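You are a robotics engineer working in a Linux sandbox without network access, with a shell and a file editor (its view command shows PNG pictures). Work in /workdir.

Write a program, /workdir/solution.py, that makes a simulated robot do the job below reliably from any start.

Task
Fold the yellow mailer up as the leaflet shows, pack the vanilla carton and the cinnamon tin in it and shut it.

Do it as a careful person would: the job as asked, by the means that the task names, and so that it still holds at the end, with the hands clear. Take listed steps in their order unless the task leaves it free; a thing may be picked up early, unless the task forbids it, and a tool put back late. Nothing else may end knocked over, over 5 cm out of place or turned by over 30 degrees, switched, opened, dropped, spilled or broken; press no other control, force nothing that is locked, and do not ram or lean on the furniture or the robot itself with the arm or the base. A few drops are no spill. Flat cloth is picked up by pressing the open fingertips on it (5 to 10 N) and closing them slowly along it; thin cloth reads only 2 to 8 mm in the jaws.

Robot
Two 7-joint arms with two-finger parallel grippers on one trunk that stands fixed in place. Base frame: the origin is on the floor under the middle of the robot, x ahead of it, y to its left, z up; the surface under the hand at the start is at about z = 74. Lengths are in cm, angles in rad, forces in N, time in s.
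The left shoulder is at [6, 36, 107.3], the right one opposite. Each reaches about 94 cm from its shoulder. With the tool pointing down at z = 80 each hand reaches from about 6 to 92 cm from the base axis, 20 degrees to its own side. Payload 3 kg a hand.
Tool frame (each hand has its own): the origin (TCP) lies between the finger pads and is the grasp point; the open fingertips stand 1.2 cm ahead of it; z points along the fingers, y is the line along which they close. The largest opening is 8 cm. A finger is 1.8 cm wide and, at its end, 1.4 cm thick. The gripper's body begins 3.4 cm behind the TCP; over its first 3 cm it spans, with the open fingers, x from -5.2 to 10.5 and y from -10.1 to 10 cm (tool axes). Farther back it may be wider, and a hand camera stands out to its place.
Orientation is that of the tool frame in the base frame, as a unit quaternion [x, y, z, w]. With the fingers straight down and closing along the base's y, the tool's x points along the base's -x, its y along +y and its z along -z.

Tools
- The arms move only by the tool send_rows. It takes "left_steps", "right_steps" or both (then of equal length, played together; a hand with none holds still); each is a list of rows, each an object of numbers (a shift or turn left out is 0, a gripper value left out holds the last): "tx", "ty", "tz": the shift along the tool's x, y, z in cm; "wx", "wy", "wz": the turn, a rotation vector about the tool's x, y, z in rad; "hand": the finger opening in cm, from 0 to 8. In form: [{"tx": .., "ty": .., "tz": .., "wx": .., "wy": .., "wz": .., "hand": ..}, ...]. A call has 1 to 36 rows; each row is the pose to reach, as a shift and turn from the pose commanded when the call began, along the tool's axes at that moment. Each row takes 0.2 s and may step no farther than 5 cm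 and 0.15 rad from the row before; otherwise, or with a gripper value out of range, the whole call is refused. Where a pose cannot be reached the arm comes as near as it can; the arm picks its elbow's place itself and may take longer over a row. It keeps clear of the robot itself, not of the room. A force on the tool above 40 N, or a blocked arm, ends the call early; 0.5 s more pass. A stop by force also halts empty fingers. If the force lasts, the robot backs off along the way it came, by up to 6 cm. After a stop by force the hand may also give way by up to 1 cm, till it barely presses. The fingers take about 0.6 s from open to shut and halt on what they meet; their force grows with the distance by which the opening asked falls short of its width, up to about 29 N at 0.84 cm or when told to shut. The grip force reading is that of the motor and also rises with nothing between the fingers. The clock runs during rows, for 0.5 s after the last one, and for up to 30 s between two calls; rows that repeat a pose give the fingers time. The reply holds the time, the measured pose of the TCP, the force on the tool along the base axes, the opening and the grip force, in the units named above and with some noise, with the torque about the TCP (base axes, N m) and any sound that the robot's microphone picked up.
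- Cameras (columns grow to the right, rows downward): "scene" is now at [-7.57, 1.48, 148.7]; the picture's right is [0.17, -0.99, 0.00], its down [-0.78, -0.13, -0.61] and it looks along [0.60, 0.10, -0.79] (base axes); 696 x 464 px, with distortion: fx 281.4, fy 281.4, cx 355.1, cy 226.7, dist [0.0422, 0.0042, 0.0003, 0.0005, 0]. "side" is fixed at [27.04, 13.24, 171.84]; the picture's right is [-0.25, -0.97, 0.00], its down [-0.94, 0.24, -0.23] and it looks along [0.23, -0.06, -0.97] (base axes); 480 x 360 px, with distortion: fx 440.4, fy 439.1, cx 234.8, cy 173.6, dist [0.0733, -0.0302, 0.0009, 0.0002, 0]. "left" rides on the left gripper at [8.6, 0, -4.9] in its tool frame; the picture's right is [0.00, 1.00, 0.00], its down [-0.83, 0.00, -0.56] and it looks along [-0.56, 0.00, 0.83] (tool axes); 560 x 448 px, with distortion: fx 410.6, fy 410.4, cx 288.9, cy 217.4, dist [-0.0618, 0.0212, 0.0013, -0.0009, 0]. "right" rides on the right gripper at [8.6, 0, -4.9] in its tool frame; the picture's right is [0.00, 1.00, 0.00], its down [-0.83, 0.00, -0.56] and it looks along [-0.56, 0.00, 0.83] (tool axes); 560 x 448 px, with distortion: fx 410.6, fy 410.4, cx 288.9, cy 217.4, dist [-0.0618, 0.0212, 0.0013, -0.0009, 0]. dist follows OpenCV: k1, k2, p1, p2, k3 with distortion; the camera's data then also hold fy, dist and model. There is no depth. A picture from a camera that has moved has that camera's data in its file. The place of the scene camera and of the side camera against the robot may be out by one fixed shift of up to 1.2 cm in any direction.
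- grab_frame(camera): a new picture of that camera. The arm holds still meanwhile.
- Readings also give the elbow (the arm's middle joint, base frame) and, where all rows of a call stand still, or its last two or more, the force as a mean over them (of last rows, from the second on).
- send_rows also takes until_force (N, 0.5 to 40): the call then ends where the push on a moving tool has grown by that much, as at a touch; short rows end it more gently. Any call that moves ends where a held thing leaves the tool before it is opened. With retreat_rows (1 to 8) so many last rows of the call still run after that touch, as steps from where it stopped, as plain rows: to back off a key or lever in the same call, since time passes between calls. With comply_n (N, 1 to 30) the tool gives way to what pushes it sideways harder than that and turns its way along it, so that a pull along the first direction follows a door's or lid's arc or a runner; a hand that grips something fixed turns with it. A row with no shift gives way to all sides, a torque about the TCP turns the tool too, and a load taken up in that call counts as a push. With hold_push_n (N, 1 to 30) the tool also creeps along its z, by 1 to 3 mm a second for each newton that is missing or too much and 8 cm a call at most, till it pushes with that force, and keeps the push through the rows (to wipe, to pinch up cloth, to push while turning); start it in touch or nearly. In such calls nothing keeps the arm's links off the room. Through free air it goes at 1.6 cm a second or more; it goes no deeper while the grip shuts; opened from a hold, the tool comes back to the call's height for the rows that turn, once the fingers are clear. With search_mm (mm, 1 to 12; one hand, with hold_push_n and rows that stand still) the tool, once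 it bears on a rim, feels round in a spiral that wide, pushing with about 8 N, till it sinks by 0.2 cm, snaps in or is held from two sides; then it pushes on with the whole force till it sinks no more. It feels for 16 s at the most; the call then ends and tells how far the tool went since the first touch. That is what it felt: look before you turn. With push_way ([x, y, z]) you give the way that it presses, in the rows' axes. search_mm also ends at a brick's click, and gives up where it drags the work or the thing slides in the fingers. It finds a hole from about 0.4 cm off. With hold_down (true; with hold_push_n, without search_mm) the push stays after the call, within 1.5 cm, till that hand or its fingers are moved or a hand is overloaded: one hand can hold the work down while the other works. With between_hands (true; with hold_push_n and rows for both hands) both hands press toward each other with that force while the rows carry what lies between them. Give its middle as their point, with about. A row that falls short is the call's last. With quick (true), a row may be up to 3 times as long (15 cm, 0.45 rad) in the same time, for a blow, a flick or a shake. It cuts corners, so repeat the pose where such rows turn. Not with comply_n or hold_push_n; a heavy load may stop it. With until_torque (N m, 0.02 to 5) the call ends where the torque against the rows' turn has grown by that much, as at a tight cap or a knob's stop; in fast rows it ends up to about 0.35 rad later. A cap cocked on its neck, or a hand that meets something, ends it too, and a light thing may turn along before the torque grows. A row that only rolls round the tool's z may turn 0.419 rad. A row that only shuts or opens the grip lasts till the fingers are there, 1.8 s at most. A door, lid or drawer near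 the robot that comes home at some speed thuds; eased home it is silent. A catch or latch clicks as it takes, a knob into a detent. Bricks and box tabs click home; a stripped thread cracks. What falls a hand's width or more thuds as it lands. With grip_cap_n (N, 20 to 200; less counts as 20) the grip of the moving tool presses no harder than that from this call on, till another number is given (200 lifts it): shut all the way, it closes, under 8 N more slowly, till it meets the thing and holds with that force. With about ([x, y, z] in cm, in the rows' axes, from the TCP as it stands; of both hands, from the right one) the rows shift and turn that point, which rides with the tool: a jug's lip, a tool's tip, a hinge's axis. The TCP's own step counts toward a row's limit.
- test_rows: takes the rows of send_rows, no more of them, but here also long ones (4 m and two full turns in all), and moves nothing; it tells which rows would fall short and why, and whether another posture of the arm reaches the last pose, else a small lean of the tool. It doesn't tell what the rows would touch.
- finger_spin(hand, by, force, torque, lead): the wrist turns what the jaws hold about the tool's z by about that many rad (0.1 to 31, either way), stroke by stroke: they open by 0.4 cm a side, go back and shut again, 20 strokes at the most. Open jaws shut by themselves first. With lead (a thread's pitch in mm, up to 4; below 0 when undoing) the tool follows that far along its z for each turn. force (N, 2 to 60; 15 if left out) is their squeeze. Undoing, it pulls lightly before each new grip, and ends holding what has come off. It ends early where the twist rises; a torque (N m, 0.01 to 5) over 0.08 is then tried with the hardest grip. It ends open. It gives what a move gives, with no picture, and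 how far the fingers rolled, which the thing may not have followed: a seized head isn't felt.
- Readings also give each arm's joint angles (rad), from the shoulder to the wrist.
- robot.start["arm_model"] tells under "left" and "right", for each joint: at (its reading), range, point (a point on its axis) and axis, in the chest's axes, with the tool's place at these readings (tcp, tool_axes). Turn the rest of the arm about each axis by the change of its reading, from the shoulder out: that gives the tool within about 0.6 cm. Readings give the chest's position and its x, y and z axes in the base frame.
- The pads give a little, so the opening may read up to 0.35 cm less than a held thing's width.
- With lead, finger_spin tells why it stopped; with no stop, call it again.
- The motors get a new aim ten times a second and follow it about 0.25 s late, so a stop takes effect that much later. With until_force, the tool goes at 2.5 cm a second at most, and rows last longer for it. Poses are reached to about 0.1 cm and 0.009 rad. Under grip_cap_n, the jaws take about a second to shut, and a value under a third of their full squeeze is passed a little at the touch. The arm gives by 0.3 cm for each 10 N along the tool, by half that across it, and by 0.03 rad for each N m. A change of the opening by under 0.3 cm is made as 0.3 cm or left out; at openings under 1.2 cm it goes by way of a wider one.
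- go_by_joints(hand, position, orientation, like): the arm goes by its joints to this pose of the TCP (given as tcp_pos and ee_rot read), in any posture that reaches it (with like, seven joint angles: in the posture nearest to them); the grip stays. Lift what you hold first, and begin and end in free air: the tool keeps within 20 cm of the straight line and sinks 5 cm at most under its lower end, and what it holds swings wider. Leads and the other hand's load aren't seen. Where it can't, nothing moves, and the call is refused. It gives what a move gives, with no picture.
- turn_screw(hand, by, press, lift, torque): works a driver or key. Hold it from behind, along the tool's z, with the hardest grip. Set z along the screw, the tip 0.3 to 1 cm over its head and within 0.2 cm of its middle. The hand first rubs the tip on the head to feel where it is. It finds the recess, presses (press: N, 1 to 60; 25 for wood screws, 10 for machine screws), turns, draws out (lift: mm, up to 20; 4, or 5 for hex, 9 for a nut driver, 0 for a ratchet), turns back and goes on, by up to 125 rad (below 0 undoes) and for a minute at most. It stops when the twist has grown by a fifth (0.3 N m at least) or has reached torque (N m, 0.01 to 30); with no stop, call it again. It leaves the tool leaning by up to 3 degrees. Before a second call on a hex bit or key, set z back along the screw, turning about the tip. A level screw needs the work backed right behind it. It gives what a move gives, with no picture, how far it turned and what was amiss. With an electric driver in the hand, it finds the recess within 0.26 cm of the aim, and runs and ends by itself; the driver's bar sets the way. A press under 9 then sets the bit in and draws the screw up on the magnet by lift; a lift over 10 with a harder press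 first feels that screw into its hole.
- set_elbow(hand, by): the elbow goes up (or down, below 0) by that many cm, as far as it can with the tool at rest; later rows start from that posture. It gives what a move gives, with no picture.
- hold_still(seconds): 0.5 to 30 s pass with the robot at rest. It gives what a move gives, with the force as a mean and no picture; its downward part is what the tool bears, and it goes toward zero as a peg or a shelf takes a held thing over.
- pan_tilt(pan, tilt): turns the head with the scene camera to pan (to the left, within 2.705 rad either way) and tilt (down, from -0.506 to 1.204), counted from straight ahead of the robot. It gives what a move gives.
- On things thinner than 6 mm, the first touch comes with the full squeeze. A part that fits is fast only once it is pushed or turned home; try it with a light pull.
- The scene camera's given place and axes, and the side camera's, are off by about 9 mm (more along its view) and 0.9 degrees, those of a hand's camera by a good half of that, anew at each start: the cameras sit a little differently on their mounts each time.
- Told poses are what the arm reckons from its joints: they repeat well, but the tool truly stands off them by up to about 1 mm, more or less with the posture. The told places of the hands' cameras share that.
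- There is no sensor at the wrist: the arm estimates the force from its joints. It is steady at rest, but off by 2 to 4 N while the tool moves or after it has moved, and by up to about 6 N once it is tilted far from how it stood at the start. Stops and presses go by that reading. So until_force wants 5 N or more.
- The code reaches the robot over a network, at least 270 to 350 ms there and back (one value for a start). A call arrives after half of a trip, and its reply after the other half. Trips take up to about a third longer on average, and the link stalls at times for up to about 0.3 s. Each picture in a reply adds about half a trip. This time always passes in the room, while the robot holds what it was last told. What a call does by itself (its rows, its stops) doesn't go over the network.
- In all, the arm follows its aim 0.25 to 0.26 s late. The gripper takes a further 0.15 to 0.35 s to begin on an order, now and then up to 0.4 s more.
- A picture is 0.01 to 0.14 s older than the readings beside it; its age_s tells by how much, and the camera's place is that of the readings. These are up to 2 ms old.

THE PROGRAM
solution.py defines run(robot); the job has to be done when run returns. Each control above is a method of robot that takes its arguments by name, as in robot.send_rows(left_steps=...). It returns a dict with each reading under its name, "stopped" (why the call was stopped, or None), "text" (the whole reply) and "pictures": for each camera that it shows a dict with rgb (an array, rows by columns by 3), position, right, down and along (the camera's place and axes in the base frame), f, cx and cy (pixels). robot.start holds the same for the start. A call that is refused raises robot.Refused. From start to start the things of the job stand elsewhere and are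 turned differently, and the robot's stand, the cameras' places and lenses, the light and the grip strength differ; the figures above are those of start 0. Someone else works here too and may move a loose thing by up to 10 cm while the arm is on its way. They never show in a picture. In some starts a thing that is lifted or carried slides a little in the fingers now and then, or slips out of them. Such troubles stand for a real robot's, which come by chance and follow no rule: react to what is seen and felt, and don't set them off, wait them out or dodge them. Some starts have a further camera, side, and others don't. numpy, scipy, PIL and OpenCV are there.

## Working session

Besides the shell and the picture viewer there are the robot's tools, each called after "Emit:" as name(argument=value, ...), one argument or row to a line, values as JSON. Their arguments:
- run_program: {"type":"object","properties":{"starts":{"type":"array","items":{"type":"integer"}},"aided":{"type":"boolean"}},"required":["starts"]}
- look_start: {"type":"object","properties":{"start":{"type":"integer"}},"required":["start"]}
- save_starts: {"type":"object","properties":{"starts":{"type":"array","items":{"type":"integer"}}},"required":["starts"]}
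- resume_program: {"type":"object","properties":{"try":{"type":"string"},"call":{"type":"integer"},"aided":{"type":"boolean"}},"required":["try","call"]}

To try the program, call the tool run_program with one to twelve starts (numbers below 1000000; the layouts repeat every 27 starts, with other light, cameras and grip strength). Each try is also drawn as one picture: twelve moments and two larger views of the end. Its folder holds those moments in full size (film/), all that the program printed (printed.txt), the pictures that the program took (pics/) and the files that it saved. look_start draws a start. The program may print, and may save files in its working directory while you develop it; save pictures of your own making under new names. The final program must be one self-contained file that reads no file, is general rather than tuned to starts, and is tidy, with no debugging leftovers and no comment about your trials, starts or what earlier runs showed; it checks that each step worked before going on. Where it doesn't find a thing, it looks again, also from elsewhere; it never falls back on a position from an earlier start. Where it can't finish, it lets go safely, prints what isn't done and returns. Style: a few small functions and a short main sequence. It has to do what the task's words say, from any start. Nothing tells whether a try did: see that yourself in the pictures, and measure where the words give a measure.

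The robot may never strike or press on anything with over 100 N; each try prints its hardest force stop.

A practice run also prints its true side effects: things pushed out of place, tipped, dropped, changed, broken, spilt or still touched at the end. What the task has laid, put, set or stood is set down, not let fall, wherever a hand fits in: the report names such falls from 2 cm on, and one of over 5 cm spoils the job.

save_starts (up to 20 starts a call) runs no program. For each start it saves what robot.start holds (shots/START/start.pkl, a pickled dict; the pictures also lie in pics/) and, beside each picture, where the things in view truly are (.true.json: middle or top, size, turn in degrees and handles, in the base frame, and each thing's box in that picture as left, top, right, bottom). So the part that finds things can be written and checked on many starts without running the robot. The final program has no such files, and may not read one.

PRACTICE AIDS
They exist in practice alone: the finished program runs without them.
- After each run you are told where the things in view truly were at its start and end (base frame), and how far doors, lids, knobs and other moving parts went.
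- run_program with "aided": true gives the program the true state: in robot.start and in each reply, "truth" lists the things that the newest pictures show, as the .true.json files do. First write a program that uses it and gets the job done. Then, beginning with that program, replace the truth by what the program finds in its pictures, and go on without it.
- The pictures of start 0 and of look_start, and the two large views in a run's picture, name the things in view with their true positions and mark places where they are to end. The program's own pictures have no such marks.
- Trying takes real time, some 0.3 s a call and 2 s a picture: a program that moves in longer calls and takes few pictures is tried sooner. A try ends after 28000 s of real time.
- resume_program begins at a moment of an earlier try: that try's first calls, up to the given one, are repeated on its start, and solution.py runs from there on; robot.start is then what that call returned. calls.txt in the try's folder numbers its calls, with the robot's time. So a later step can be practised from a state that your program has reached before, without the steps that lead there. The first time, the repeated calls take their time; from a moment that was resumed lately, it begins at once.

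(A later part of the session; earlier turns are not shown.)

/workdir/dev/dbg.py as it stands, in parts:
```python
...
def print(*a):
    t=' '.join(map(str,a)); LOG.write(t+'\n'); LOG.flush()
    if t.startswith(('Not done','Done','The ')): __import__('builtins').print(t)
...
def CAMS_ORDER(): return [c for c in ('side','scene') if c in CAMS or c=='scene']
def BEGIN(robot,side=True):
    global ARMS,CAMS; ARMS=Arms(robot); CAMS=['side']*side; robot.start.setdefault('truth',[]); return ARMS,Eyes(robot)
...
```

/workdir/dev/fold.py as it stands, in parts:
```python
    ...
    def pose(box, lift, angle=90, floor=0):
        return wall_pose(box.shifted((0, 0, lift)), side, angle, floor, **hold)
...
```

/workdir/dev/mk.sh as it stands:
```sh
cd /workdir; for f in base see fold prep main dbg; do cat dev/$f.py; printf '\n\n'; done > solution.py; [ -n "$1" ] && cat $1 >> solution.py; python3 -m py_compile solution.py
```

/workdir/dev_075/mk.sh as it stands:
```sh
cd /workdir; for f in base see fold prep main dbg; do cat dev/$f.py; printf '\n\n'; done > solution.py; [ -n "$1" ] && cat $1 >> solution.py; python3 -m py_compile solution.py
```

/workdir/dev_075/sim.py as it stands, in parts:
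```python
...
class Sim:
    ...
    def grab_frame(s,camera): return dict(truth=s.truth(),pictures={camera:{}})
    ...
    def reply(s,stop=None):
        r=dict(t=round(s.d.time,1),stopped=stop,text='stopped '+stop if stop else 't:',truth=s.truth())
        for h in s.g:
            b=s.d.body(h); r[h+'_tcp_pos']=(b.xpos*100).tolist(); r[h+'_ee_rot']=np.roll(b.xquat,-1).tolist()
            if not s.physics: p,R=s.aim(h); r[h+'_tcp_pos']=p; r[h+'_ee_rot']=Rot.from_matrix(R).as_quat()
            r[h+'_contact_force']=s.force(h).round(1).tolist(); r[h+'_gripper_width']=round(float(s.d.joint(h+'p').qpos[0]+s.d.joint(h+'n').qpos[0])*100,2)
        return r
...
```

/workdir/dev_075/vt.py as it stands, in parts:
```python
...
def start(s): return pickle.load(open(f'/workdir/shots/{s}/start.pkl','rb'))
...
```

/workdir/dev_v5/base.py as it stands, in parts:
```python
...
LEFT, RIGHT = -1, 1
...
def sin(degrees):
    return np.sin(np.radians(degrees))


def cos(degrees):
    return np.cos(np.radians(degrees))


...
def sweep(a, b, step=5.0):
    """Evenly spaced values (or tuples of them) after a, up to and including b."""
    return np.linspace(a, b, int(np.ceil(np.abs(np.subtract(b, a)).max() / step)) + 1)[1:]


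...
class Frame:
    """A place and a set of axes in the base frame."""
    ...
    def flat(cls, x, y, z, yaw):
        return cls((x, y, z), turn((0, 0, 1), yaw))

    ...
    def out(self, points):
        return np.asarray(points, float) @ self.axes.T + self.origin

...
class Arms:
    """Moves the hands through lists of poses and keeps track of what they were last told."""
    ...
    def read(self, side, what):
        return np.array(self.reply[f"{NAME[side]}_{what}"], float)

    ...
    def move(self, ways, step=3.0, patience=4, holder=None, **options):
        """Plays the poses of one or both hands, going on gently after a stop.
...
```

View /workdir/runs/109_start27021/film.png

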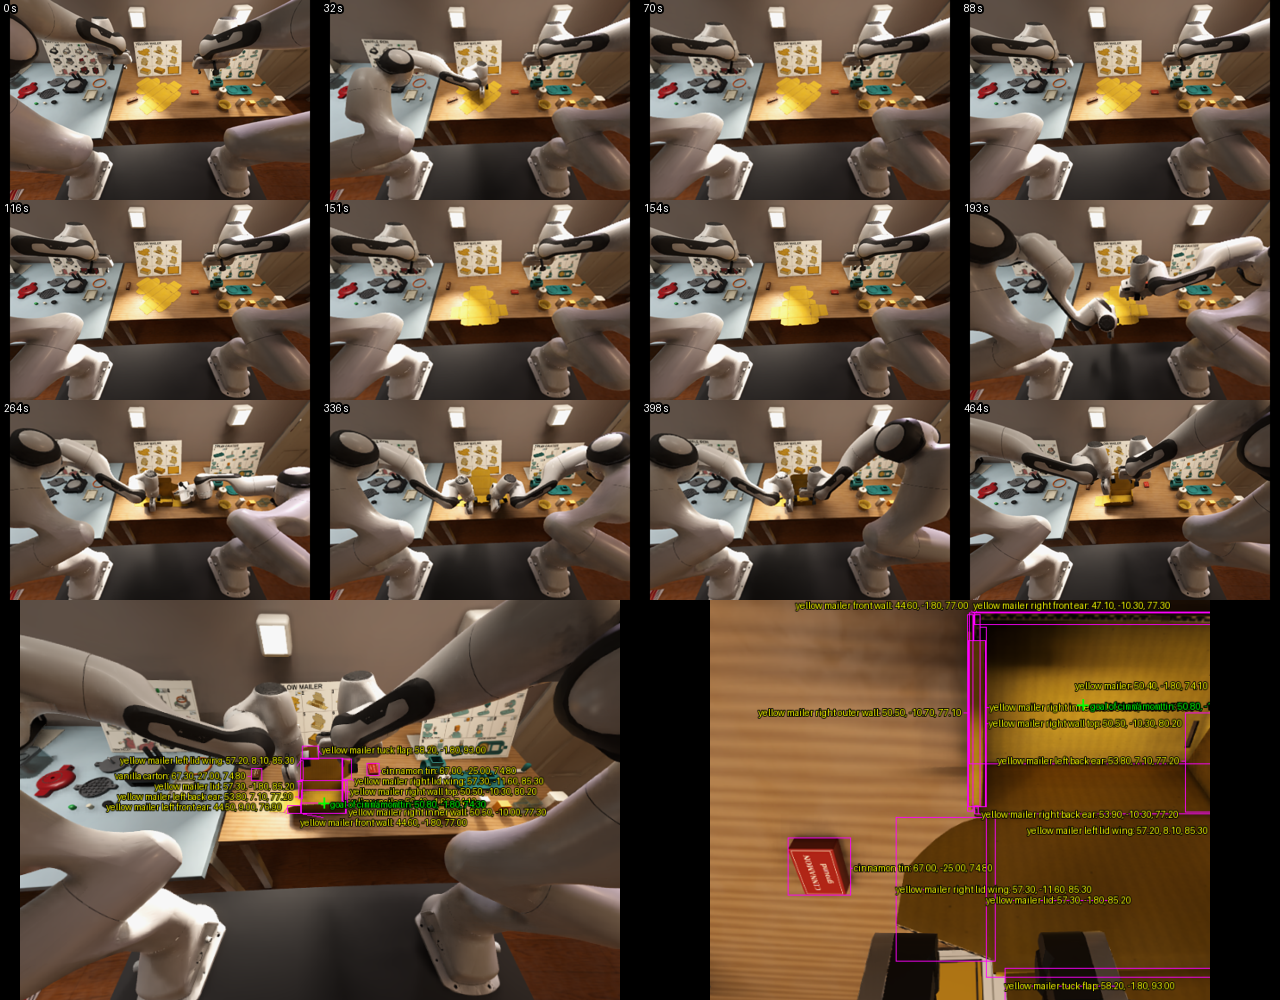

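```bash
cd /workdir; cat > dev/y5.py <<'EOF'
def frame_from(arms, side, fn):
    p, r = arms.pose(side)
    p0, r0, _ = fn(Frame.flat(0, 0, 0, 0))
    axes = r @ r0.T
    yaw = np.degrees(np.arctan2(axes[1, 0], axes[0, 0]))
    f = Frame.flat(0, 0, 0, yaw)
    return Frame(p - f.out(p0), f.axes)
def STATE(tag):
    a={}; m=None
    for cam in CAMS_ORDER():
        T=ARMS.robot.grab_frame(camera=cam)['truth']; T=T if isinstance(T,list) else T['things']
        a.update({''.join(w[0] for w in t['name'].split()[2:]):t['now'] for t in T if 'now' in t and 'mailer' in t['name']})
        m=m or next((t for t in T if t['name']=='yellow mailer'),None)
    f=lambda h:'%s %s'%(','.join('%d'%round(v) for v in ARMS.read(h,'contact_force')),ARMS.read(h,'gripper_width'))
    print(tag,*[f'{k}={a.get(k)}' for k in ('fw','bw','row','rwt','riw','rfe','rbe')],m and (m['centre'],m['yaw'],m.get('tilt')),'L',f(LEFT),'R',f(RIGHT),'z',ARMS.read(RIGHT,'tcp_pos'),'clicks',ARMS.clicks, ARMS.reply['stopped'])
def run(robot):
    arms,eyes=BEGIN(robot,side='side' in robot.start['pictures'])
    side=RIGHT
    def clampf(box,x,z,tilt,opening):
        middle = (x - opening / 2 * cos(tilt), -0.6, z + opening / 2 * sin(tilt))
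        return box.pose(side, middle, (-sin(tilt), 0, -cos(tilt)), (0, -1, 0), opening)
    print(robot.start['right_tcp_pos'],robot.start['right_ee_rot'],robot.start['right_gripper_width'],robot.start['left_tcp_pos'])
    box=frame_from(arms,side,lambda b:clampf(b,19,5.5,50,0)); print(box.origin,box.yaw)
    clamp=lambda *a:clampf(box,*a)
    def jaws(z, opening): return *clamp(9.2, z, 0, 1.5)[:2], opening
    STATE('start')
    arms.move({side: [clamp(14.5, 5.0, 52, 6), clamp(9.2, 5.0, 52, 6)]}, step=1); STATE('a')
    arms.move({side: [clamp(9.1, 4.8, t, np.interp(t, (20, 52), (4.5, 6))) for t in sweep(52, 20)]}); STATE('b')
    arms.move({side: [clamp(9.1, 2.6, 0, 4.3)]}, step=1); STATE('c')
    arms.move({side: [clamp(9.35, 2.9, -10, 4.3)] + [clamp(9.35, 2.7, -10, w) for w in sweep(4.3, 1.9, 0.3)]}); STATE('d')
    for squeeze in (0.8, 0.7, 0.6):
        arms.move({side: [jaws(2.4, 1.9)] * 3}, step=0.5); STATE('open')
        arms.move({side: [jaws(3.3, squeeze)] * 2}, step=0.1); STATE('squeeze')
        if arms.read(side, "gripper_width") < 1.04:
            arms.move({side: [jaws(1.0, None)] * 2}, step=0.15); STATE('press')
        if arms.clicks>=2: break
EOF
sh dev/mk.sh dev/y5.py; sed -n '160,168p' runs/109_start27021/calls.txt
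```

```text
160 364.8 s send_rows
161 369.2 s send_rows
162 372.0 s send_rows
163 376.2 s send_rows
164 379.6 s send_rows
165 381.8 s send_rows
166 383.1 s send_rows
167 385.9 s send_rows
168 387.5 s send_rows
```

Emit:
resume_program(
  try="109_start27021",
  call=163,
  aided=true,
)

```text
start 27021: the program ran to its end; ended at 400 s after 16 calls; force stops 0; side effects: gift mailer front is still touched; gift mailer right side is still touched; gift mailer right inner is still touched; gift mailer left back ear is still touched; gift mailer right roll is still touched; picture: runs/110_start27021/film.png
truly, at the start (base frame, cm): yellow mailer middle [55.2, -2.6, 74.1], turned -46.0 degrees; vanilla carton middle [51.3, 21.6, 74.8], turned -65.0 degrees; yellow mailer inside top [55.5, -2.3, 74.3], turned -46.0 degrees; cinnamon tin middle [57.6, -30.6, 74.8], turned -93.0 degrees; yellow mailer left lid wing middle [60.4, 16.0, 74.1], turned to 0.0 degrees (shut 90.0, open 0.0); shredding drum middle [52.5, -49.5, 79.5], turned -90.0 degrees; heat dial middle [65.5, 43.5, 74.8], turned -90.0 degrees; yellow mailer left back ear middle [53.6, 11.0, 74.1], turned to 0.0 degrees (shut 90.0, open 0.0); yellow mailer tuck flap middle [72.8, 14.3, 74.1], turned to -0.0 degrees (shut 90.0, open 0.0); hinge pin middle [55.7, 46.5, 74.8], turned -90.0 degrees; yellow mailer lid middle [67.1, 8.9, 74.1], turned to -0.0 degrees (shut 90.0, open 0.0); yellow mailer right front ear middle [56.8, -16.1, 74.1], turned to -0.0 degrees (shut 90.0, open 0.0); grater housing middle [62.5, -49.0, 79.0], turned -90.0 degrees; yellow dish middle [42.0, -49.0, 76.1], turned -90.0 degrees; yellow mailer back wall middle [61.2, 3.2, 74.1], turned to -0.0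 degrees (shut 90.0, open 0.0); yellow mailer left inner wall middle [42.5, 10.7, 74.1], turned to 0.0 degrees (shut 90.0, open 0.0)
truly, at the end (base frame, cm): yellow mailer middle [50.3, -1.7, 74.2], turned -90.0 degrees; vanilla carton middle [67.3, 27.0, 74.8], turned -1.0 degrees; yellow mailer inside top [50.7, -1.7, 74.3], turned -90.0 degrees; cinnamon tin middle [67.0, -25.0, 74.8], turned 180.0 degrees; yellow mailer right outer wall middle [50.3, -10.5, 77.1], turned to 90.3 degrees (shut 90.0, open 0.0); yellow mailer right inner wall middle [50.3, -9.8, 77.2], turned to 99.2 degrees (shut 90.0, open 0.0); yellow mailer right front ear middle [47.3, -10.2, 76.9], turned to 89.8 degrees (shut 90.0, open 0.0); yellow mailer right wall top middle [50.3, -10.1, 80.1], turned to 81.2 degrees (shut 90.0, open 0.0); yellow mailer left front ear middle [44.8, 9.2, 77.0], turned to -1.4 degrees (shut 90.0, open 0.0); yellow mailer right back ear middle [53.5, -10.1, 77.1], turned to 89.8 degrees (shut 90.0, open 0.0); yellow mailer left outer wall middle [50.2, 10.1, 74.2], turned to 0.9 degrees (shut 90.0, open 0.0); yellow mailer front wall middle [44.9, -1.7, 77.1], turned to 90.8 degrees (shut 90.0, open 0.0); yellow mailer left back ear middle [53.4, 7.3, 77.1], turned to 78.9 degrees (shut 90.0, open 0.0); yellow mailer left wall top middle [50.2, 13.4, 74.2], turned to 0.2 degrees (shut 90.0, open 0.0); yellow mailer back wall middle [55.8, -1.6, 77.1], turned to 87.5 degrees (shut 90.0, open 0.0); yellow mailer right lid wing middle [56.1, -11.5, 85.3], turned to 1.4 degrees (shut 90.0, open 0.0)
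truly, parts that move: yellow mailer left lid wing turns from 90 (shut) to 0 (open) degrees: 0 at the start, 0 to 0.9 on the way, 0.8 at the end; yellow mailer left back ear turns from 90 (shut) to 0 (open) degrees: 0 at the start, -0.2 to 153.6 on the way, 78.9 at the end; yellow mailer tuck flap turns from 90 (shut) to 0 (open) degrees: -0 at the start, -0 to 0.9 on the way, 0.9 at the end; yellow mailer lid turns from 90 (shut) to 0 (open) degrees: -0 at the start, -0 to 1.1 on the way, 1.1 at the end; yellow mailer right front ear turns from 90 (shut) to 0 (open) degrees: -0 at the start, -0 to 162.7 on the way, 89.8 at the end; yellow mailer back wall turns from 90 (shut) to 0 (open) degrees: -0 at the start, -0 to 137.6 on the way, 87.5 at the end; yellow mailer left inner wall turns from 90 (shut) to 0 (open) degrees: 0 at the start, 0 to 0 on the way, 0 at the end; yellow mailer right inner wall turns from 90 (shut) to 0 (open) degrees: 0 at the start, 0 to 109 on the way, 99.2 at the end
```

```bash
cd /workdir; cp dev/final_v6.py solution.py; ls runs/110_start27021; cat runs/110_start27021/log.txt
```

```text
calls.txt
film
film.png
log.txt
pics
printed.txt
solution.py
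[49.54, -21.61, 80.31] [-0.002, 0.907, 0.422, -0.001] 0.0 [44.8, 5.73, 76.83]
[50.05097652 -1.68826423 74.03865487] -89.74394907701077
start fw=90.7 bw=None row=41.7 rwt=1.4 riw=1.4 rfe=86.3 rbe=82.0 ([50.2, -1.8, 74.2], -90.0, 0) L -2,-3,9 0.28 R 2,-1,-3 0.0 z [ 49.54 -21.61  80.31] clicks 0 None
a fw=90.8 bw=None row=90.4 rwt=31.5 riw=12.8 rfe=90.0 rbe=90.0 ([50.2, -1.7, 74.2], -90.0, 0) L -1,-1,8 0.28 R 2,-3,-2 6.0 z [ 49.43 -10.07  82.22] clicks 0 None
b fw=90.8 bw=86.9 row=89.6 rwt=78.1 riw=10.5 rfe=89.5 rbe=89.5 ([50.2, -1.8, 74.2], -90.0, 0) L -1,-2,8 0.28 R 2,-3,0 4.46 z [49.41 -9.12 80.83] clicks 0 None
c fw=90.8 bw=86.9 row=90.3 rwt=98.8 riw=36.4 rfe=89.8 rbe=89.8 ([50.2, -1.8, 74.2], -90.0, 0) L -1,-4,10 0.28 R 2,1,1 4.44 z [49.4  -8.66 77.87] clicks 0 None
d fw=90.7 bw=86.9 row=90.0 rwt=78.0 riw=89.9 rfe=89.5 rbe=89.5 ([50.2, -1.7, 74.2], -90.0, 0) L 0,-2,8 0.28 R 1,5,0 2.04 z [49.49 -9.79 77.81] clicks 0 None
  ! 390.6  ['stopped in row 3 (right hand): the held thing left the tool; the commanded pose is now the measured one']
open fw=90.4 bw=84.6 row=89.0 rwt=79.2 riw=89.4 rfe=89.4 rbe=89.3 ([50.2, -1.8, 74.2], -90.0, 1) L 0,-4,3 0.28 R 0,3,0 1.97 z [ 49.44 -10.1   77.67] clicks 0 None
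squeeze fw=90.4 bw=84.1 row=89.9 rwt=71.0 riw=109.0 rfe=89.5 rbe=89.5 ([50.3, -1.8, 74.5], -90.0, 2) L 0,1,5 0.28 R 2,-3,-8 0.95 z [ 49.58 -10.16  78.34] clicks 0 None
  ~ 399.9 heard: click, click
press fw=90.8 bw=87.5 row=90.3 rwt=81.2 riw=99.2 rfe=89.8 rbe=89.8 ([50.3, -1.7, 74.2], -90.0, 0) L 0,2,0 0.28 R 0,-5,15 0.95 z [ 49.6  -10.16  76.86] clicks 2 None
```

```bash
cd /workdir; python3 - <<'EOF'
s=open('dev/y5.py').read()
s=s[:s.index('def run(robot):')]+'''def run(robot):
    arms,eyes=BEGIN(robot,side='side' in robot.start['pictures'])
    print(robot.start['text'])
    STATE('start')
'''
open('dev/y6.py','w').write(s)
EOF
sh dev/mk.sh dev/y6.py
```

```text
(no output)
```

Emit:
resume_program(
  try="109_start27021",
  call=170,
  aided=true,
)

```text
start 27021: the program ran to its end; ended at 395 s after 1 calls; force stops 0; side effects: gift mailer front is still touched; gift mailer right side is still touched; gift mailer right inner is still touched; gift mailer right roll is still touched; picture: runs/111_start27021/film.png
truly, at the start (base frame, cm): yellow mailer middle [55.2, -2.6, 74.1], turned -46.0 degrees; vanilla carton middle [51.3, 21.6, 74.8], turned -65.0 degrees; yellow mailer inside top [55.5, -2.3, 74.3], turned -46.0 degrees; cinnamon tin middle [57.6, -30.6, 74.8], turned -93.0 degrees; yellow mailer left lid wing middle [60.4, 16.0, 74.1], turned to 0.0 degrees (shut 90.0, open 0.0); shredding drum middle [52.5, -49.5, 79.5], turned -90.0 degrees; heat dial middle [65.5, 43.5, 74.8], turned -90.0 degrees; yellow mailer left back ear middle [53.6, 11.0, 74.1], turned to 0.0 degrees (shut 90.0, open 0.0); yellow mailer tuck flap middle [72.8, 14.3, 74.1], turned to -0.0 degrees (shut 90.0, open 0.0); hinge pin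 middle [55.7, 46.5, 74.8], turned -90.0 degrees; yellow mailer lid middle [67.1, 8.9, 74.1], turned to -0.0 degrees (shut 90.0, open 0.0); yellow mailer right front ear middle [56.8, -16.1, 74.1], turned to -0.0 degrees (shut 90.0, open 0.0); grater housing middle [62.5, -49.0, 79.0], turned -90.0 degrees; yellow dish middle [42.0, -49.0, 76.1], turned -90.0 degrees; yellow mailer back wall middle [61.2, 3.2, 74.1], turned to -0.0 degrees (shut 90.0, open 0.0); yellow mailer left inner wall middle [42.5, 10.7, 74.1], turned to 0.0 degrees (shut 90.0, open 0.0)
truly, at the end (base frame, cm): yellow mailer middle [50.2, -1.6, 74.2], turned -90.0 degrees; vanilla carton middle [67.3, 27.0, 74.8], turned -1.0 degrees; yellow mailer inside top [50.6, -1.6, 74.3], turned -90.0 degrees; cinnamon tin middle [67.0, -25.0, 74.8], turned 180.0 degrees; yellow mailer right outer wall middle [50.3, -10.4, 77.1], turned to 90.3 degrees (shut 90.0, open 0.0); yellow mailer right inner wall middle [50.3, -9.8, 77.3], turned to 99.9 degrees (shut 90.0, open 0.0); yellow mailer right front ear middle [47.3, -10.2, 76.9], turned to 89.8 degrees (shut 90.0, open 0.0); yellow mailer right wall top middle [50.3, -10.1, 80.1], turned to 80.5 degrees (shut 90.0, open 0.0); yellow mailer left front ear middle [44.7, 9.2, 77.0], turned to -1.4 degrees (shut 90.0, open 0.0); yellow mailer right back ear middle [53.4, -10.1, 77.1], turned to 89.9 degrees (shut 90.0, open 0.0); yellow mailer left outer wall middle [50.1, 10.2, 74.2], turned to 0.9 degrees (shut 90.0, open 0.0); yellow mailer front wall middle [44.9, -1.7, 77.1], turned to 90.9 degrees (shut 90.0, open 0.0); yellow mailer left wall top middle [50.1, 13.5, 74.3], turned to 0.1 degrees (shut 90.0, open 0.0); yellow mailer back wall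 middle [55.8, -1.6, 77.1], turned to 87.5 degrees (shut 90.0, open 0.0); yellow mailer right lid wing middle [56.0, -11.5, 85.3], turned to 1.4 degrees (shut 90.0, open 0.0); yellow mailer left inner wall middle [50.1, 16.7, 74.3], turned to 0.0 degrees (shut 90.0, open 0.0)
truly, parts that move: yellow mailer left lid wing turns from 90 (shut) to 0 (open) degrees: 0 at the start, 0 to 0 on the way, 0 at the end; yellow mailer left back ear turns from 90 (shut) to 0 (open) degrees: 0 at the start, 0 to 80.5 on the way, 79.5 at the end; yellow mailer tuck flap turns from 90 (shut) to 0 (open) degrees: -0 at the start, -0 to -0 on the way, -0 at the end; yellow mailer lid turns from 90 (shut) to 0 (open) degrees: -0 at the start, -0 to 1.1 on the way, 1.1 at the end; yellow mailer right front ear turns from 90 (shut) to 0 (open) degrees: -0 at the start, -0 to 90 on the way, 89.8 at the end; yellow mailer back wall turns from 90 (shut) to 0 (open) degrees: -0 at the start, -0 to 87.5 on the way, 87.5 at the end; yellow mailer left inner wall turns from 90 (shut) to 0 (open) degrees: 0 at the start, 0 to 0 on the way, 0 at the end; yellow mailer left front ear turns from 90 (shut) to 0 (open) degrees: -1.4 at the start, -1.4 to -1.4 on the way, -1.4 at the end
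```

```bash
cd /workdir; cp dev/final_v6.py solution.py; cat runs/111_start27021/log.txt
```

```text
t: 394.4
left_tcp_pos: [44.8, 5.84, 76.76]
left_ee_rot: [0.704, 0.707, -0.052, 0.035]
left_contact_force: [-1.0, 3.2, 1.8]
left_ft_torque: [0.22, -0.4, 0.15]
left_gripper_width: 0.28
left_gripper_force: 44.0
left_joint angles: [-0.565, 0.977, 1.037, 2.299, -1.33, 0.693, -0.113]
left_elbow: [33.89, 45.31, 121.5]
right_tcp_pos: [49.56, -10.14, 76.88]
right_ee_rot: [-0.004, 1.0, -0.003, 0.002]
right_contact_force: [-0.9, -6.4, 14.1]
right_ft_torque: [-0.17, -0.28, 0.07]
right_gripper_width: 0.95
right_gripper_force: 9.8
right_joint angles: [-0.133, 0.599, 0.574, 2.286, -0.787, 0.456, 1.086]
right_elbow: [29.9, -34.71, 129.5]
right joints allow a turn about the tool's z of: [2.094, -4.887]
chest position: [-0.03, 0.01, 107.28]
chest axes: [[1.0, 0.0, 0.0003], [0.0, 1.0, 0.0], [-0.0003, 0.0, 1.0]]
head pan, tilt: [-0.045, 0.874]
heard: click, click
start fw=90.9 bw=87.5 row=90.3 rwt=80.5 riw=99.9 rfe=89.8 rbe=89.8 ([50.2, -1.6, 74.2], -90.0, 0) L -1,3,2 0.28 R -1,-6,14 0.95 z [ 49.56 -10.14  76.88] clicks 0 None
```

```bash
cd /workdir; cat > dev/y7.py <<'EOF'
import sys
_send=Arms._send
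def send(self,ways,options):
    r=_send(self,ways,options); q=self.reply
    f=sys._getframe(1); nm=[]
    while f and f.f_code.co_name!='run': nm.append(f.f_code.co_name); f=f.f_back
    if 'roll_inner_wall' in nm:
        print('ROLL',q['t'],q['right_tcp_pos'],q['right_gripper_width'],q['right_contact_force'],q['left_contact_force'],self.clicks,[l for l in q['text'].split('\n') if 'heard' in l or 'stopped' in l])
    return r
Arms._send=send
_b=fold_right_side
def fold_right_side(*a):
    _b(*a); raise SystemExit
_run=run
def run(robot):
    try: _run(robot)
    except SystemExit: pass
EOF
sh dev/mk.sh dev/y7.py; grep -h -o "heard: .*" runs/*/log.txt | sort | uniq -c | sort -rn | head
```

```text
    101 heard: click, click
      1 heard: thud, thud
```

Emit:
run_program(
  starts=[27021],
)

```text
start 27021: the program ran to its end; ended at 446 s after 193 calls; force stops 0; side effects: gift mailer front is still touched; gift mailer left front ear is still touched; picture: runs/112_start27021/film.png
truly, at the start (base frame, cm): yellow mailer middle [55.2, -2.6, 74.1], turned -46.0 degrees; vanilla carton middle [51.3, 21.6, 74.8], turned -65.0 degrees; yellow mailer inside top [55.5, -2.3, 74.3], turned -46.0 degrees; cinnamon tin middle [57.6, -30.6, 74.8], turned -93.0 degrees; yellow mailer left lid wing middle [60.4, 16.0, 74.1], turned to 0.0 degrees (shut 90.0, open 0.0); shredding drum middle [52.5, -49.5, 79.5], turned -90.0 degrees; heat dial middle [65.5, 43.5, 74.8], turned -90.0 degrees; yellow mailer left back ear middle [53.6, 11.0, 74.1], turned to 0.0 degrees (shut 90.0, open 0.0); yellow mailer tuck flap middle [72.8, 14.3, 74.1], turned to -0.0 degrees (shut 90.0, open 0.0); hinge pin middle [55.7, 46.5, 74.8], turned -90.0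 degrees; yellow mailer lid middle [67.1, 8.9, 74.1], turned to -0.0 degrees (shut 90.0, open 0.0); yellow mailer right front ear middle [56.8, -16.1, 74.1], turned to -0.0 degrees (shut 90.0, open 0.0); grater housing middle [62.5, -49.0, 79.0], turned -90.0 degrees; yellow dish middle [42.0, -49.0, 76.1], turned -90.0 degrees; yellow mailer back wall middle [61.2, 3.2, 74.1], turned to -0.0 degrees (shut 90.0, open 0.0); yellow mailer left inner wall middle [42.5, 10.7, 74.1], turned to 0.0 degrees (shut 90.0, open 0.0)
truly, at the end (base frame, cm): yellow mailer middle [50.1, -2.1, 74.2], turned -90.0 degrees; vanilla carton middle [67.2, 27.1, 74.8], turned 0.0 degrees; yellow mailer inside top [50.5, -2.1, 74.4], turned -90.0 degrees; cinnamon tin middle [67.1, -25.0, 74.8], turned -180.0 degrees; yellow mailer left front ear middle [44.6, 8.8, 77.0], turned to -0.2 degrees (shut 90.0, open 0.0); yellow mailer left outer wall middle [50.0, 9.7, 74.2], turned to 0.9 degrees (shut 90.0, open 0.0); yellow mailer front wall middle [44.7, -2.1, 77.2], turned to 89.9 degrees (shut 90.0, open 0.0); yellow mailer left back ear middle [53.2, 6.9, 77.1], turned to 79.0 degrees (shut 90.0, open 0.0); yellow mailer left wall top middle [50.0, 13.0, 74.2], turned to 0.0 degrees (shut 90.0, open 0.0); yellow mailer left inner wall middle [50.0, 16.2, 74.3], turned to 0.0 degrees (shut 90.0, open 0.0); yellow mailer back wall middle [55.6, -2.0, 77.2], turned to 87.6 degrees (shut 90.0, open 0.0); yellow mailer left lid wing middle [55.8, 7.9, 85.3], turned to 0.9 degrees (shut 90.0, open 0.0); yellow mailer lid middle [55.9, -2.0, 85.4], turned to 1.1 degrees (shut 90.0, open 0.0); yellow mailer right front ear middle [47.1, -10.6, 77.1], turned to 89.5 degrees (shut 90.0,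 open 0.0); yellow mailer right inner wall middle [50.1, -10.2, 77.3], turned to 87.5 degrees (shut 90.0, open 0.0); yellow mailer right outer wall middle [50.1, -10.9, 77.3], turned to 89.5 degrees (shut 90.0, open 0.0)
truly, parts that move: yellow mailer left lid wing turns from 90 (shut) to 0 (open) degrees: 0 at the start, 0 to 0.9 on the way, 0.9 at the end; yellow mailer left back ear turns from 90 (shut) to 0 (open) degrees: 0 at the start, -0.5 to 153.7 on the way, 79 at the end; yellow mailer tuck flap turns from 90 (shut) to 0 (open) degrees: -0 at the start, -0 to 1.1 on the way, 1 at the end; yellow mailer lid turns from 90 (shut) to 0 (open) degrees: -0 at the start, -0 to 2.2 on the way, 1.1 at the end; yellow mailer right front ear turns from 90 (shut) to 0 (open) degrees: -0 at the start, -0 to 162.8 on the way, 89.5 at the end; yellow mailer back wall turns from 90 (shut) to 0 (open) degrees: -0 at the start, -0 to 137.3 on the way, 87.6 at the end; yellow mailer left inner wall turns from 90 (shut) to 0 (open) degrees: 0 at the start, 0 to 0 on the way, 0 at the end; yellow mailer right inner wall turns from 90 (shut) to 0 (open) degrees: 0 at the start, 0 to 109.5 on the way, 87.5 at the end
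```

```bash
cd /workdir; cp dev/final_v6.py solution.py; grep -E "ROLL|Not done" runs/112_start27021/log.txt
```

```text
ROLL 411.1 [49.49, -21.65, 80.25] 0.0 [0.6, 0.0, -3.5] [-0.9, -1.6, 9.1] 0 []
ROLL 414.5 [49.43, -10.08, 82.11] 6.0 [1.6, -2.2, -3.7] [0.1, -0.2, 8.9] 0 []
ROLL 417.3 [49.4, -9.1, 80.7] 4.46 [2.3, -2.8, -0.3] [-0.4, -0.3, 8.1] 0 []
ROLL 418.8 [49.4, -8.7, 77.85] 4.43 [-0.3, 1.3, 2.0] [0.1, -2.8, 8.2] 0 []
ROLL 421.6 [49.46, -9.8, 77.77] 2.13 [1.1, 1.7, 0.0] [-0.2, -0.2, 8.9] 0 []
ROLL 423.6 [49.42, -10.12, 77.64] 1.87 [1.8, 1.1, -1.8] [-1.0, -2.7, 1.6] 0 ['stopped in row 4 (right hand): the held thing left the tool; the commanded pose is now the measured one']
ROLL 424.8 [49.44, -10.12, 77.65] 1.88 [0.3, 1.3, -0.4] [-1.3, -4.7, 9.6] 0 []
ROLL 427.6 [49.42, -10.29, 78.32] 0.95 [1.2, -3.1, -7.1] [-0.4, 1.7, 12.1] 0 []
ROLL 431.8 [49.57, -10.3, 76.87] 0.95 [-1.2, -8.4, 15.0] [-0.4, -1.9, 8.7] 2 ['heard: click, click']
ROLL 434.5 [49.53, -10.31, 77.0] 3.05 [1.0, -1.7, 0.5] [-0.4, -1.3, 10.7] 2 []
ROLL 436.5 [49.51, -10.37, 76.75] 3.05 [-3.1, -3.2, 13.7] [0.4, -1.9, 8.1] 2 []
ROLL 439.3 [49.52, -20.33, 91.17] 3.05 [0.5, 1.9, -0.9] [-0.8, -1.6, 10.8] 2 []
ROLL 441.3 [60.05, -40.07, 97.23] 3.05 [0.9, 1.6, -2.1] [-0.6, -0.8, 11.4] 2 []
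```

```bash
cd /workdir; sh dev/mk.sh dev/y6.py
```

```text
(no output)
```

Emit:
resume_program(
  try="109_start27021",
  call=189,
  aided=true,
)

```text
start 27021: the program ran to its end; ended at 445 s after 1 calls; force stops 2, the hardest at 46 N; side effects: gift mailer right side is still touched; gift mailer right inner is still touched; picture: runs/113_start27021/film.png
truly, at the start (base frame, cm): yellow mailer middle [55.2, -2.6, 74.1], turned -46.0 degrees; vanilla carton middle [51.3, 21.6, 74.8], turned -65.0 degrees; yellow mailer inside top [55.5, -2.3, 74.3], turned -46.0 degrees; cinnamon tin middle [57.6, -30.6, 74.8], turned -93.0 degrees; yellow mailer left lid wing middle [60.4, 16.0, 74.1], turned to 0.0 degrees (shut 90.0, open 0.0); shredding drum middle [52.5, -49.5, 79.5], turned -90.0 degrees; heat dial middle [65.5, 43.5, 74.8], turned -90.0 degrees; yellow mailer left back ear middle [53.6, 11.0, 74.1], turned to 0.0 degrees (shut 90.0, open 0.0); yellow mailer tuck flap middle [72.8, 14.3, 74.1], turned to -0.0 degrees (shut 90.0, open 0.0); hinge pin middle [55.7, 46.5, 74.8], turned -90.0 degrees; yellow mailer lid middle [67.1, 8.9, 74.1], turned to -0.0 degrees (shut 90.0, open 0.0); yellow mailer right front ear middle [56.8, -16.1, 74.1], turned to -0.0 degrees (shut 90.0, open 0.0); grater housing middle [62.5, -49.0, 79.0], turned -90.0 degrees; yellow dish middle [42.0, -49.0, 76.1], turned -90.0 degrees; yellow mailer back wall middle [61.2, 3.2, 74.1], turned to -0.0 degrees (shut 90.0, open 0.0); yellow mailer left inner wall middle [42.5, 10.7, 74.1], turned to 0.0 degrees (shut 90.0, open 0.0)
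truly, at the end (base frame, cm): yellow mailer middle [50.3, -1.6, 74.2], turned -90.0 degrees; vanilla carton middle [67.3, 27.0, 74.8], turned -1.0 degrees; yellow mailer inside top [50.7, -1.6, 74.4], turned -90.0 degrees; cinnamon tin middle [67.0, -25.0, 74.8], turned 180.0 degrees; yellow mailer right inner wall middle [50.4, -9.8, 77.3], turned to 95.3 degrees (shut 90.0, open 0.0); yellow mailer right outer wall middle [50.4, -10.4, 77.3], turned to 89.8 degrees (shut 90.0, open 0.0); yellow mailer right wall top middle [50.4, -10.1, 80.2], turned to 85.2 degrees (shut 90.0, open 0.0); yellow mailer right front ear middle [47.4, -10.1, 77.1], turned to 89.5 degrees (shut 90.0, open 0.0); yellow mailer left front ear middle [44.8, 9.2, 76.9], turned to -1.4 degrees (shut 90.0, open 0.0); yellow mailer left outer wall middle [50.2, 10.2, 74.2], turned to 0.6 degrees (shut 90.0, open 0.0); yellow mailer front wall middle [44.9, -1.6, 77.1], turned to 90.5 degrees (shut 90.0, open 0.0); yellow mailer left wall top middle [50.2, 13.5, 74.2], turned to 0.3 degrees (shut 90.0, open 0.0); yellow mailer back wall middle [55.8, -1.6, 77.2], turned to 87.9 degrees (shut 90.0, open 0.0); yellow mailer left inner wall middle [50.2, 16.7, 74.2], turned to 0.2 degrees (shut 90.0, open 0.0); yellow mailer lid middle [56.0, -1.5, 85.4], turned to 1.1 degrees (shut 90.0, open 0.0); yellow mailer left lid wing middle [55.9, 8.4, 85.3], turned to 0.8 degrees (shut 90.0, open 0.0)
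truly, parts that move: yellow mailer left lid wing turns from 90 (shut) to 0 (open) degrees: 0 at the start, 0 to 0.8 on the way, 0.8 at the end; yellow mailer left back ear turns from 90 (shut) to 0 (open) degrees: 0 at the start, 0 to 0 on the way, 0 at the end; yellow mailer tuck flap turns from 90 (shut) to 0 (open) degrees: -0 at the start, -0 to -0 on the way, -0 at the end; yellow mailer lid turns from 90 (shut) to 0 (open) degrees: -0 at the start, -0 to 1.1 on the way, 1.1 at the end; yellow mailer right front ear turns from 90 (shut) to 0 (open) degrees: -0 at the start, -0 to 90 on the way, 89.5 at the end; yellow mailer back wall turns from 90 (shut) to 0 (open) degrees: -0 at the start, -0 to 87.9 on the way, 87.9 at the end; yellow mailer left inner wall turns from 90 (shut) to 0 (open) degrees: 0 at the start, 0 to 0.2 on the way, 0.2 at the end; yellow mailer right outer wall turns from 90 (shut) to 0 (open) degrees: 90.3 at the start, 89.5 to 90.4 on the way, 89.8 at the end
```

```bash
cd /workdir; cp dev/final_v6.py solution.py; cat runs/113_start27021/log.txt; tail -25 runs/113_start27021/calls.txt | tr '\n' ';'
```

```text
t: 444.1
left_tcp_pos: [44.87, 5.86, 76.75]
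left_ee_rot: [0.704, 0.707, -0.048, 0.035]
left_contact_force: [-0.8, -0.6, 0.3]
left_mean force: [-0.83, -0.49, 0.31]
left_ft_torque: [-0.02, 0.01, 0.13]
left_gripper_width: 1.78
left_gripper_force: 0.0
left_joint angles: [-0.557, 0.967, 1.031, 2.299, -1.328, 0.691, -0.108]
left_elbow: [33.91, 45.0, 121.81]
right_tcp_pos: [49.71, -10.1, 77.81]
right_ee_rot: [-0.003, 1.0, -0.004, 0.007]
right_contact_force: [0.3, -0.8, -1.2]
right_mean force: [0.4, -0.99, -1.44]
right_ft_torque: [0.04, -0.13, 0.01]
right_gripper_width: 0.95
right_gripper_force: 29.1
right_joint angles: [-0.129, 0.569, 0.579, 2.297, -0.766, 0.459, 1.075]
right_elbow: [29.21, -34.49, 130.22]
left joints allow a turn about the tool's z of: [3.491, -3.84]
chest position: [-0.01, 0.01, 107.28]
chest axes: [[1.0, 0.0, 0.0], [0.0, 1.0, 0.0], [0.0, 0.0, 1.0]]
head pan, tilt: [-0.045, 0.874]
stops so far: 2, the hardest at 46 N
start fw=90.5 bw=87.9 row=89.8 rwt=85.2 riw=95.3 rfe=89.5 rbe=None ([50.3, -1.6, 74.2], -90.0, 0) L -1,-1,0 1.78 R 0,-1,-1 0.95 z [ 49.71 -10.1   77.81] clicks 0 None
166 383.1 s send_rows;167 385.9 s send_rows;168 387.5 s send_rows;169 390.3 s send_rows;170 394.4 s send_rows;171 395.8 s send_rows;172 397.6 s send_rows;173 400.4 s send_rows;174 404.6 s send_rows;175 406.4 s send_rows;176 409.2 s send_rows;177 413.4 s send_rows;178 415.2 s send_rows;179 418.0 s send_rows;180 422.2 s send_rows;181 424.0 s send_rows;182 426.8 s send_rows;183 431.0 s send_rows;184 432.8 s send_rows;185 435.6 s send_rows;186 439.8 s send_rows;187 440.9 s send_rows;188 442.5 s send_rows;189 444.1 s send_rows;190 444.4 s grab_frame;
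```

```bash
cd /workdir; sh dev/mk.sh dev/y6.py
```

```text
(no output)
```

Emit:
resume_program(
  try="109_start27021",
  call=193,
  aided=true,
)

```text
start 27021: the program ran to its end; ended at 464 s after 1 calls; force stops 0; side effects: none; picture: runs/114_start27021/film.png
truly, at the start (base frame, cm): yellow mailer middle [55.2, -2.6, 74.1], turned -46.0 degrees; vanilla carton middle [51.3, 21.6, 74.8], turned -65.0 degrees; yellow mailer inside top [55.5, -2.3, 74.3], turned -46.0 degrees; cinnamon tin middle [57.6, -30.6, 74.8], turned -93.0 degrees; yellow mailer left lid wing middle [60.4, 16.0, 74.1], turned to 0.0 degrees (shut 90.0, open 0.0); shredding drum middle [52.5, -49.5, 79.5], turned -90.0 degrees; heat dial middle [65.5, 43.5, 74.8], turned -90.0 degrees; yellow mailer left back ear middle [53.6, 11.0, 74.1], turned to 0.0 degrees (shut 90.0, open 0.0); yellow mailer tuck flap middle [72.8, 14.3, 74.1], turned to -0.0 degrees (shut 90.0, open 0.0); hinge pin middle [55.7, 46.5, 74.8], turned -90.0 degrees; yellow mailer lid middle [67.1, 8.9, 74.1], turned to -0.0 degrees (shut 90.0, open 0.0); yellow mailer right front ear middle [56.8, -16.1, 74.1], turned to -0.0 degrees (shut 90.0, open 0.0); grater housing middle [62.5, -49.0, 79.0], turned -90.0 degrees; yellow dish middle [42.0, -49.0, 76.1], turned -90.0 degrees; yellow mailer back wall middle [61.2, 3.2, 74.1], turned to -0.0 degrees (shut 90.0, open 0.0); yellow mailer left inner wall middle [42.5, 10.7, 74.1], turned to 0.0 degrees (shut 90.0, open 0.0)
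truly, at the end (base frame, cm): yellow mailer middle [50.3, -1.6, 74.1], turned -90.0 degrees; vanilla carton middle [67.3, 27.0, 74.8], turned -1.0 degrees; yellow mailer inside top [50.7, -1.6, 74.3], turned -90.0 degrees; cinnamon tin middle [67.0, -25.0, 74.8], turned 180.0 degrees; yellow mailer tuck flap middle [56.1, -1.5, 93.1], turned to 0.9 degrees (shut 90.0, open 0.0); yellow mailer right lid wing middle [56.0, -11.4, 85.3], turned to 1.4 degrees (shut 90.0, open 0.0); yellow mailer left lid wing middle [55.9, 8.3, 85.3], turned to 0.8 degrees (shut 90.0, open 0.0); yellow mailer lid middle [56.0, -1.5, 85.3], turned to 1.1 degrees (shut 90.0, open 0.0); yellow mailer right wall top middle [50.4, -10.1, 80.1], turned to 84.9 degrees (shut 90.0, open 0.0); yellow mailer left front ear middle [44.8, 9.3, 77.0], turned to -1.4 degrees (shut 90.0, open 0.0); yellow mailer right inner wall middle [50.4, -9.7, 77.2], turned to 94.4 degrees (shut 90.0, open 0.0); yellow mailer right outer wall middle [50.4, -10.4, 77.1], turned to 89.5 degrees (shut 90.0, open 0.0); yellow mailer right front ear middle [47.4, -10.1, 77.0], turned to 89.5 degrees (shut 90.0, open 0.0); yellow mailer front wall middle [44.9, -1.6, 77.1], turned to 90.1 degrees (shut 90.0, open 0.0); yellow mailer left back ear middle [53.5, 7.4, 77.0], turned to 79.1 degrees (shut 90.0, open 0.0); yellow mailer back wall middle [55.8, -1.5, 77.1], turned to 87.9 degrees (shut 90.0, open 0.0)
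truly, parts that move: yellow mailer left lid wing turns from 90 (shut) to 0 (open) degrees: 0 at the start, 0 to 0.8 on the way, 0.8 at the end; yellow mailer left back ear turns from 90 (shut) to 0 (open) degrees: 0 at the start, 0 to 79.1 on the way, 79.1 at the end; yellow mailer tuck flap turns from 90 (shut) to 0 (open) degrees: -0 at the start, -0 to 0.9 on the way, 0.9 at the end; yellow mailer lid turns from 90 (shut) to 0 (open) degrees: -0 at the start, -0 to 1.1 on the way, 1.1 at the end; yellow mailer right front ear turns from 90 (shut) to 0 (open) degrees: -0 at the start, -0 to 89.5 on the way, 89.5 at the end; yellow mailer back wall turns from 90 (shut) to 0 (open) degrees: -0 at the start, -0 to 87.9 on the way, 87.9 at the end; yellow mailer left inner wall turns from 90 (shut) to 0 (open) degrees: 0 at the start, 0 to 0.2 on the way, 0.2 at the end; yellow mailer right inner wall turns from 90 (shut) to 0 (open) degrees: 95.3 at the start, 94.4 to 95.3 on the way, 94.4 at the end
```

```bash
cd /workdir; cp dev/final_v6.py solution.py; tail -3 runs/114_start27021/log.txt
```

```text
head pan, tilt: [-0.045, 0.874]
stops so far: 2, the hardest at 46 N
start fw=90.1 bw=87.9 row=89.5 rwt=84.9 riw=94.4 rfe=89.5 rbe=None ([50.3, -1.6, 74.1], -90.0, 0) L 0,-1,2 1.78 R 0,-2,-2 2.44 z [49.55 -9.96 95.58] clicks 0 None
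```

```bash
cd /workdir; python3 - <<'EOF'
s=open('dev/y5.py').read()
s=s[:s.index('def run(robot):')]+'''def run(robot):
    arms,eyes=BEGIN(robot,side='side' in robot.start['pictures'])
    side=RIGHT; box=Frame.flat(50,-1.75,74.02,-89.75)
    def clamp(x,z,tilt,opening):
        middle = (x - opening / 2 * cos(tilt), -0.6, z + opening / 2 * sin(tilt))
        return box.pose(side, middle, (-sin(tilt), 0, -cos(tilt)), (0, -1, 0), opening)
    def jaws(z, opening): return *clamp(9.2, z, 0, 1.5)[:2], opening
    STATE('start')
    arms.move({side: [jaws(2.1, None)]}, step=0.15); STATE('2.1')
    for z in np.arange(1.9,0.45,-0.1):
        arms.move({side: [jaws(z, None)]*2}, step=0.15); STATE('%.1f'%z)
'''
open('dev/y6.py','w').write(s)
EOF
sh dev/mk.sh dev/y6.py
```

```text
(no output)
```

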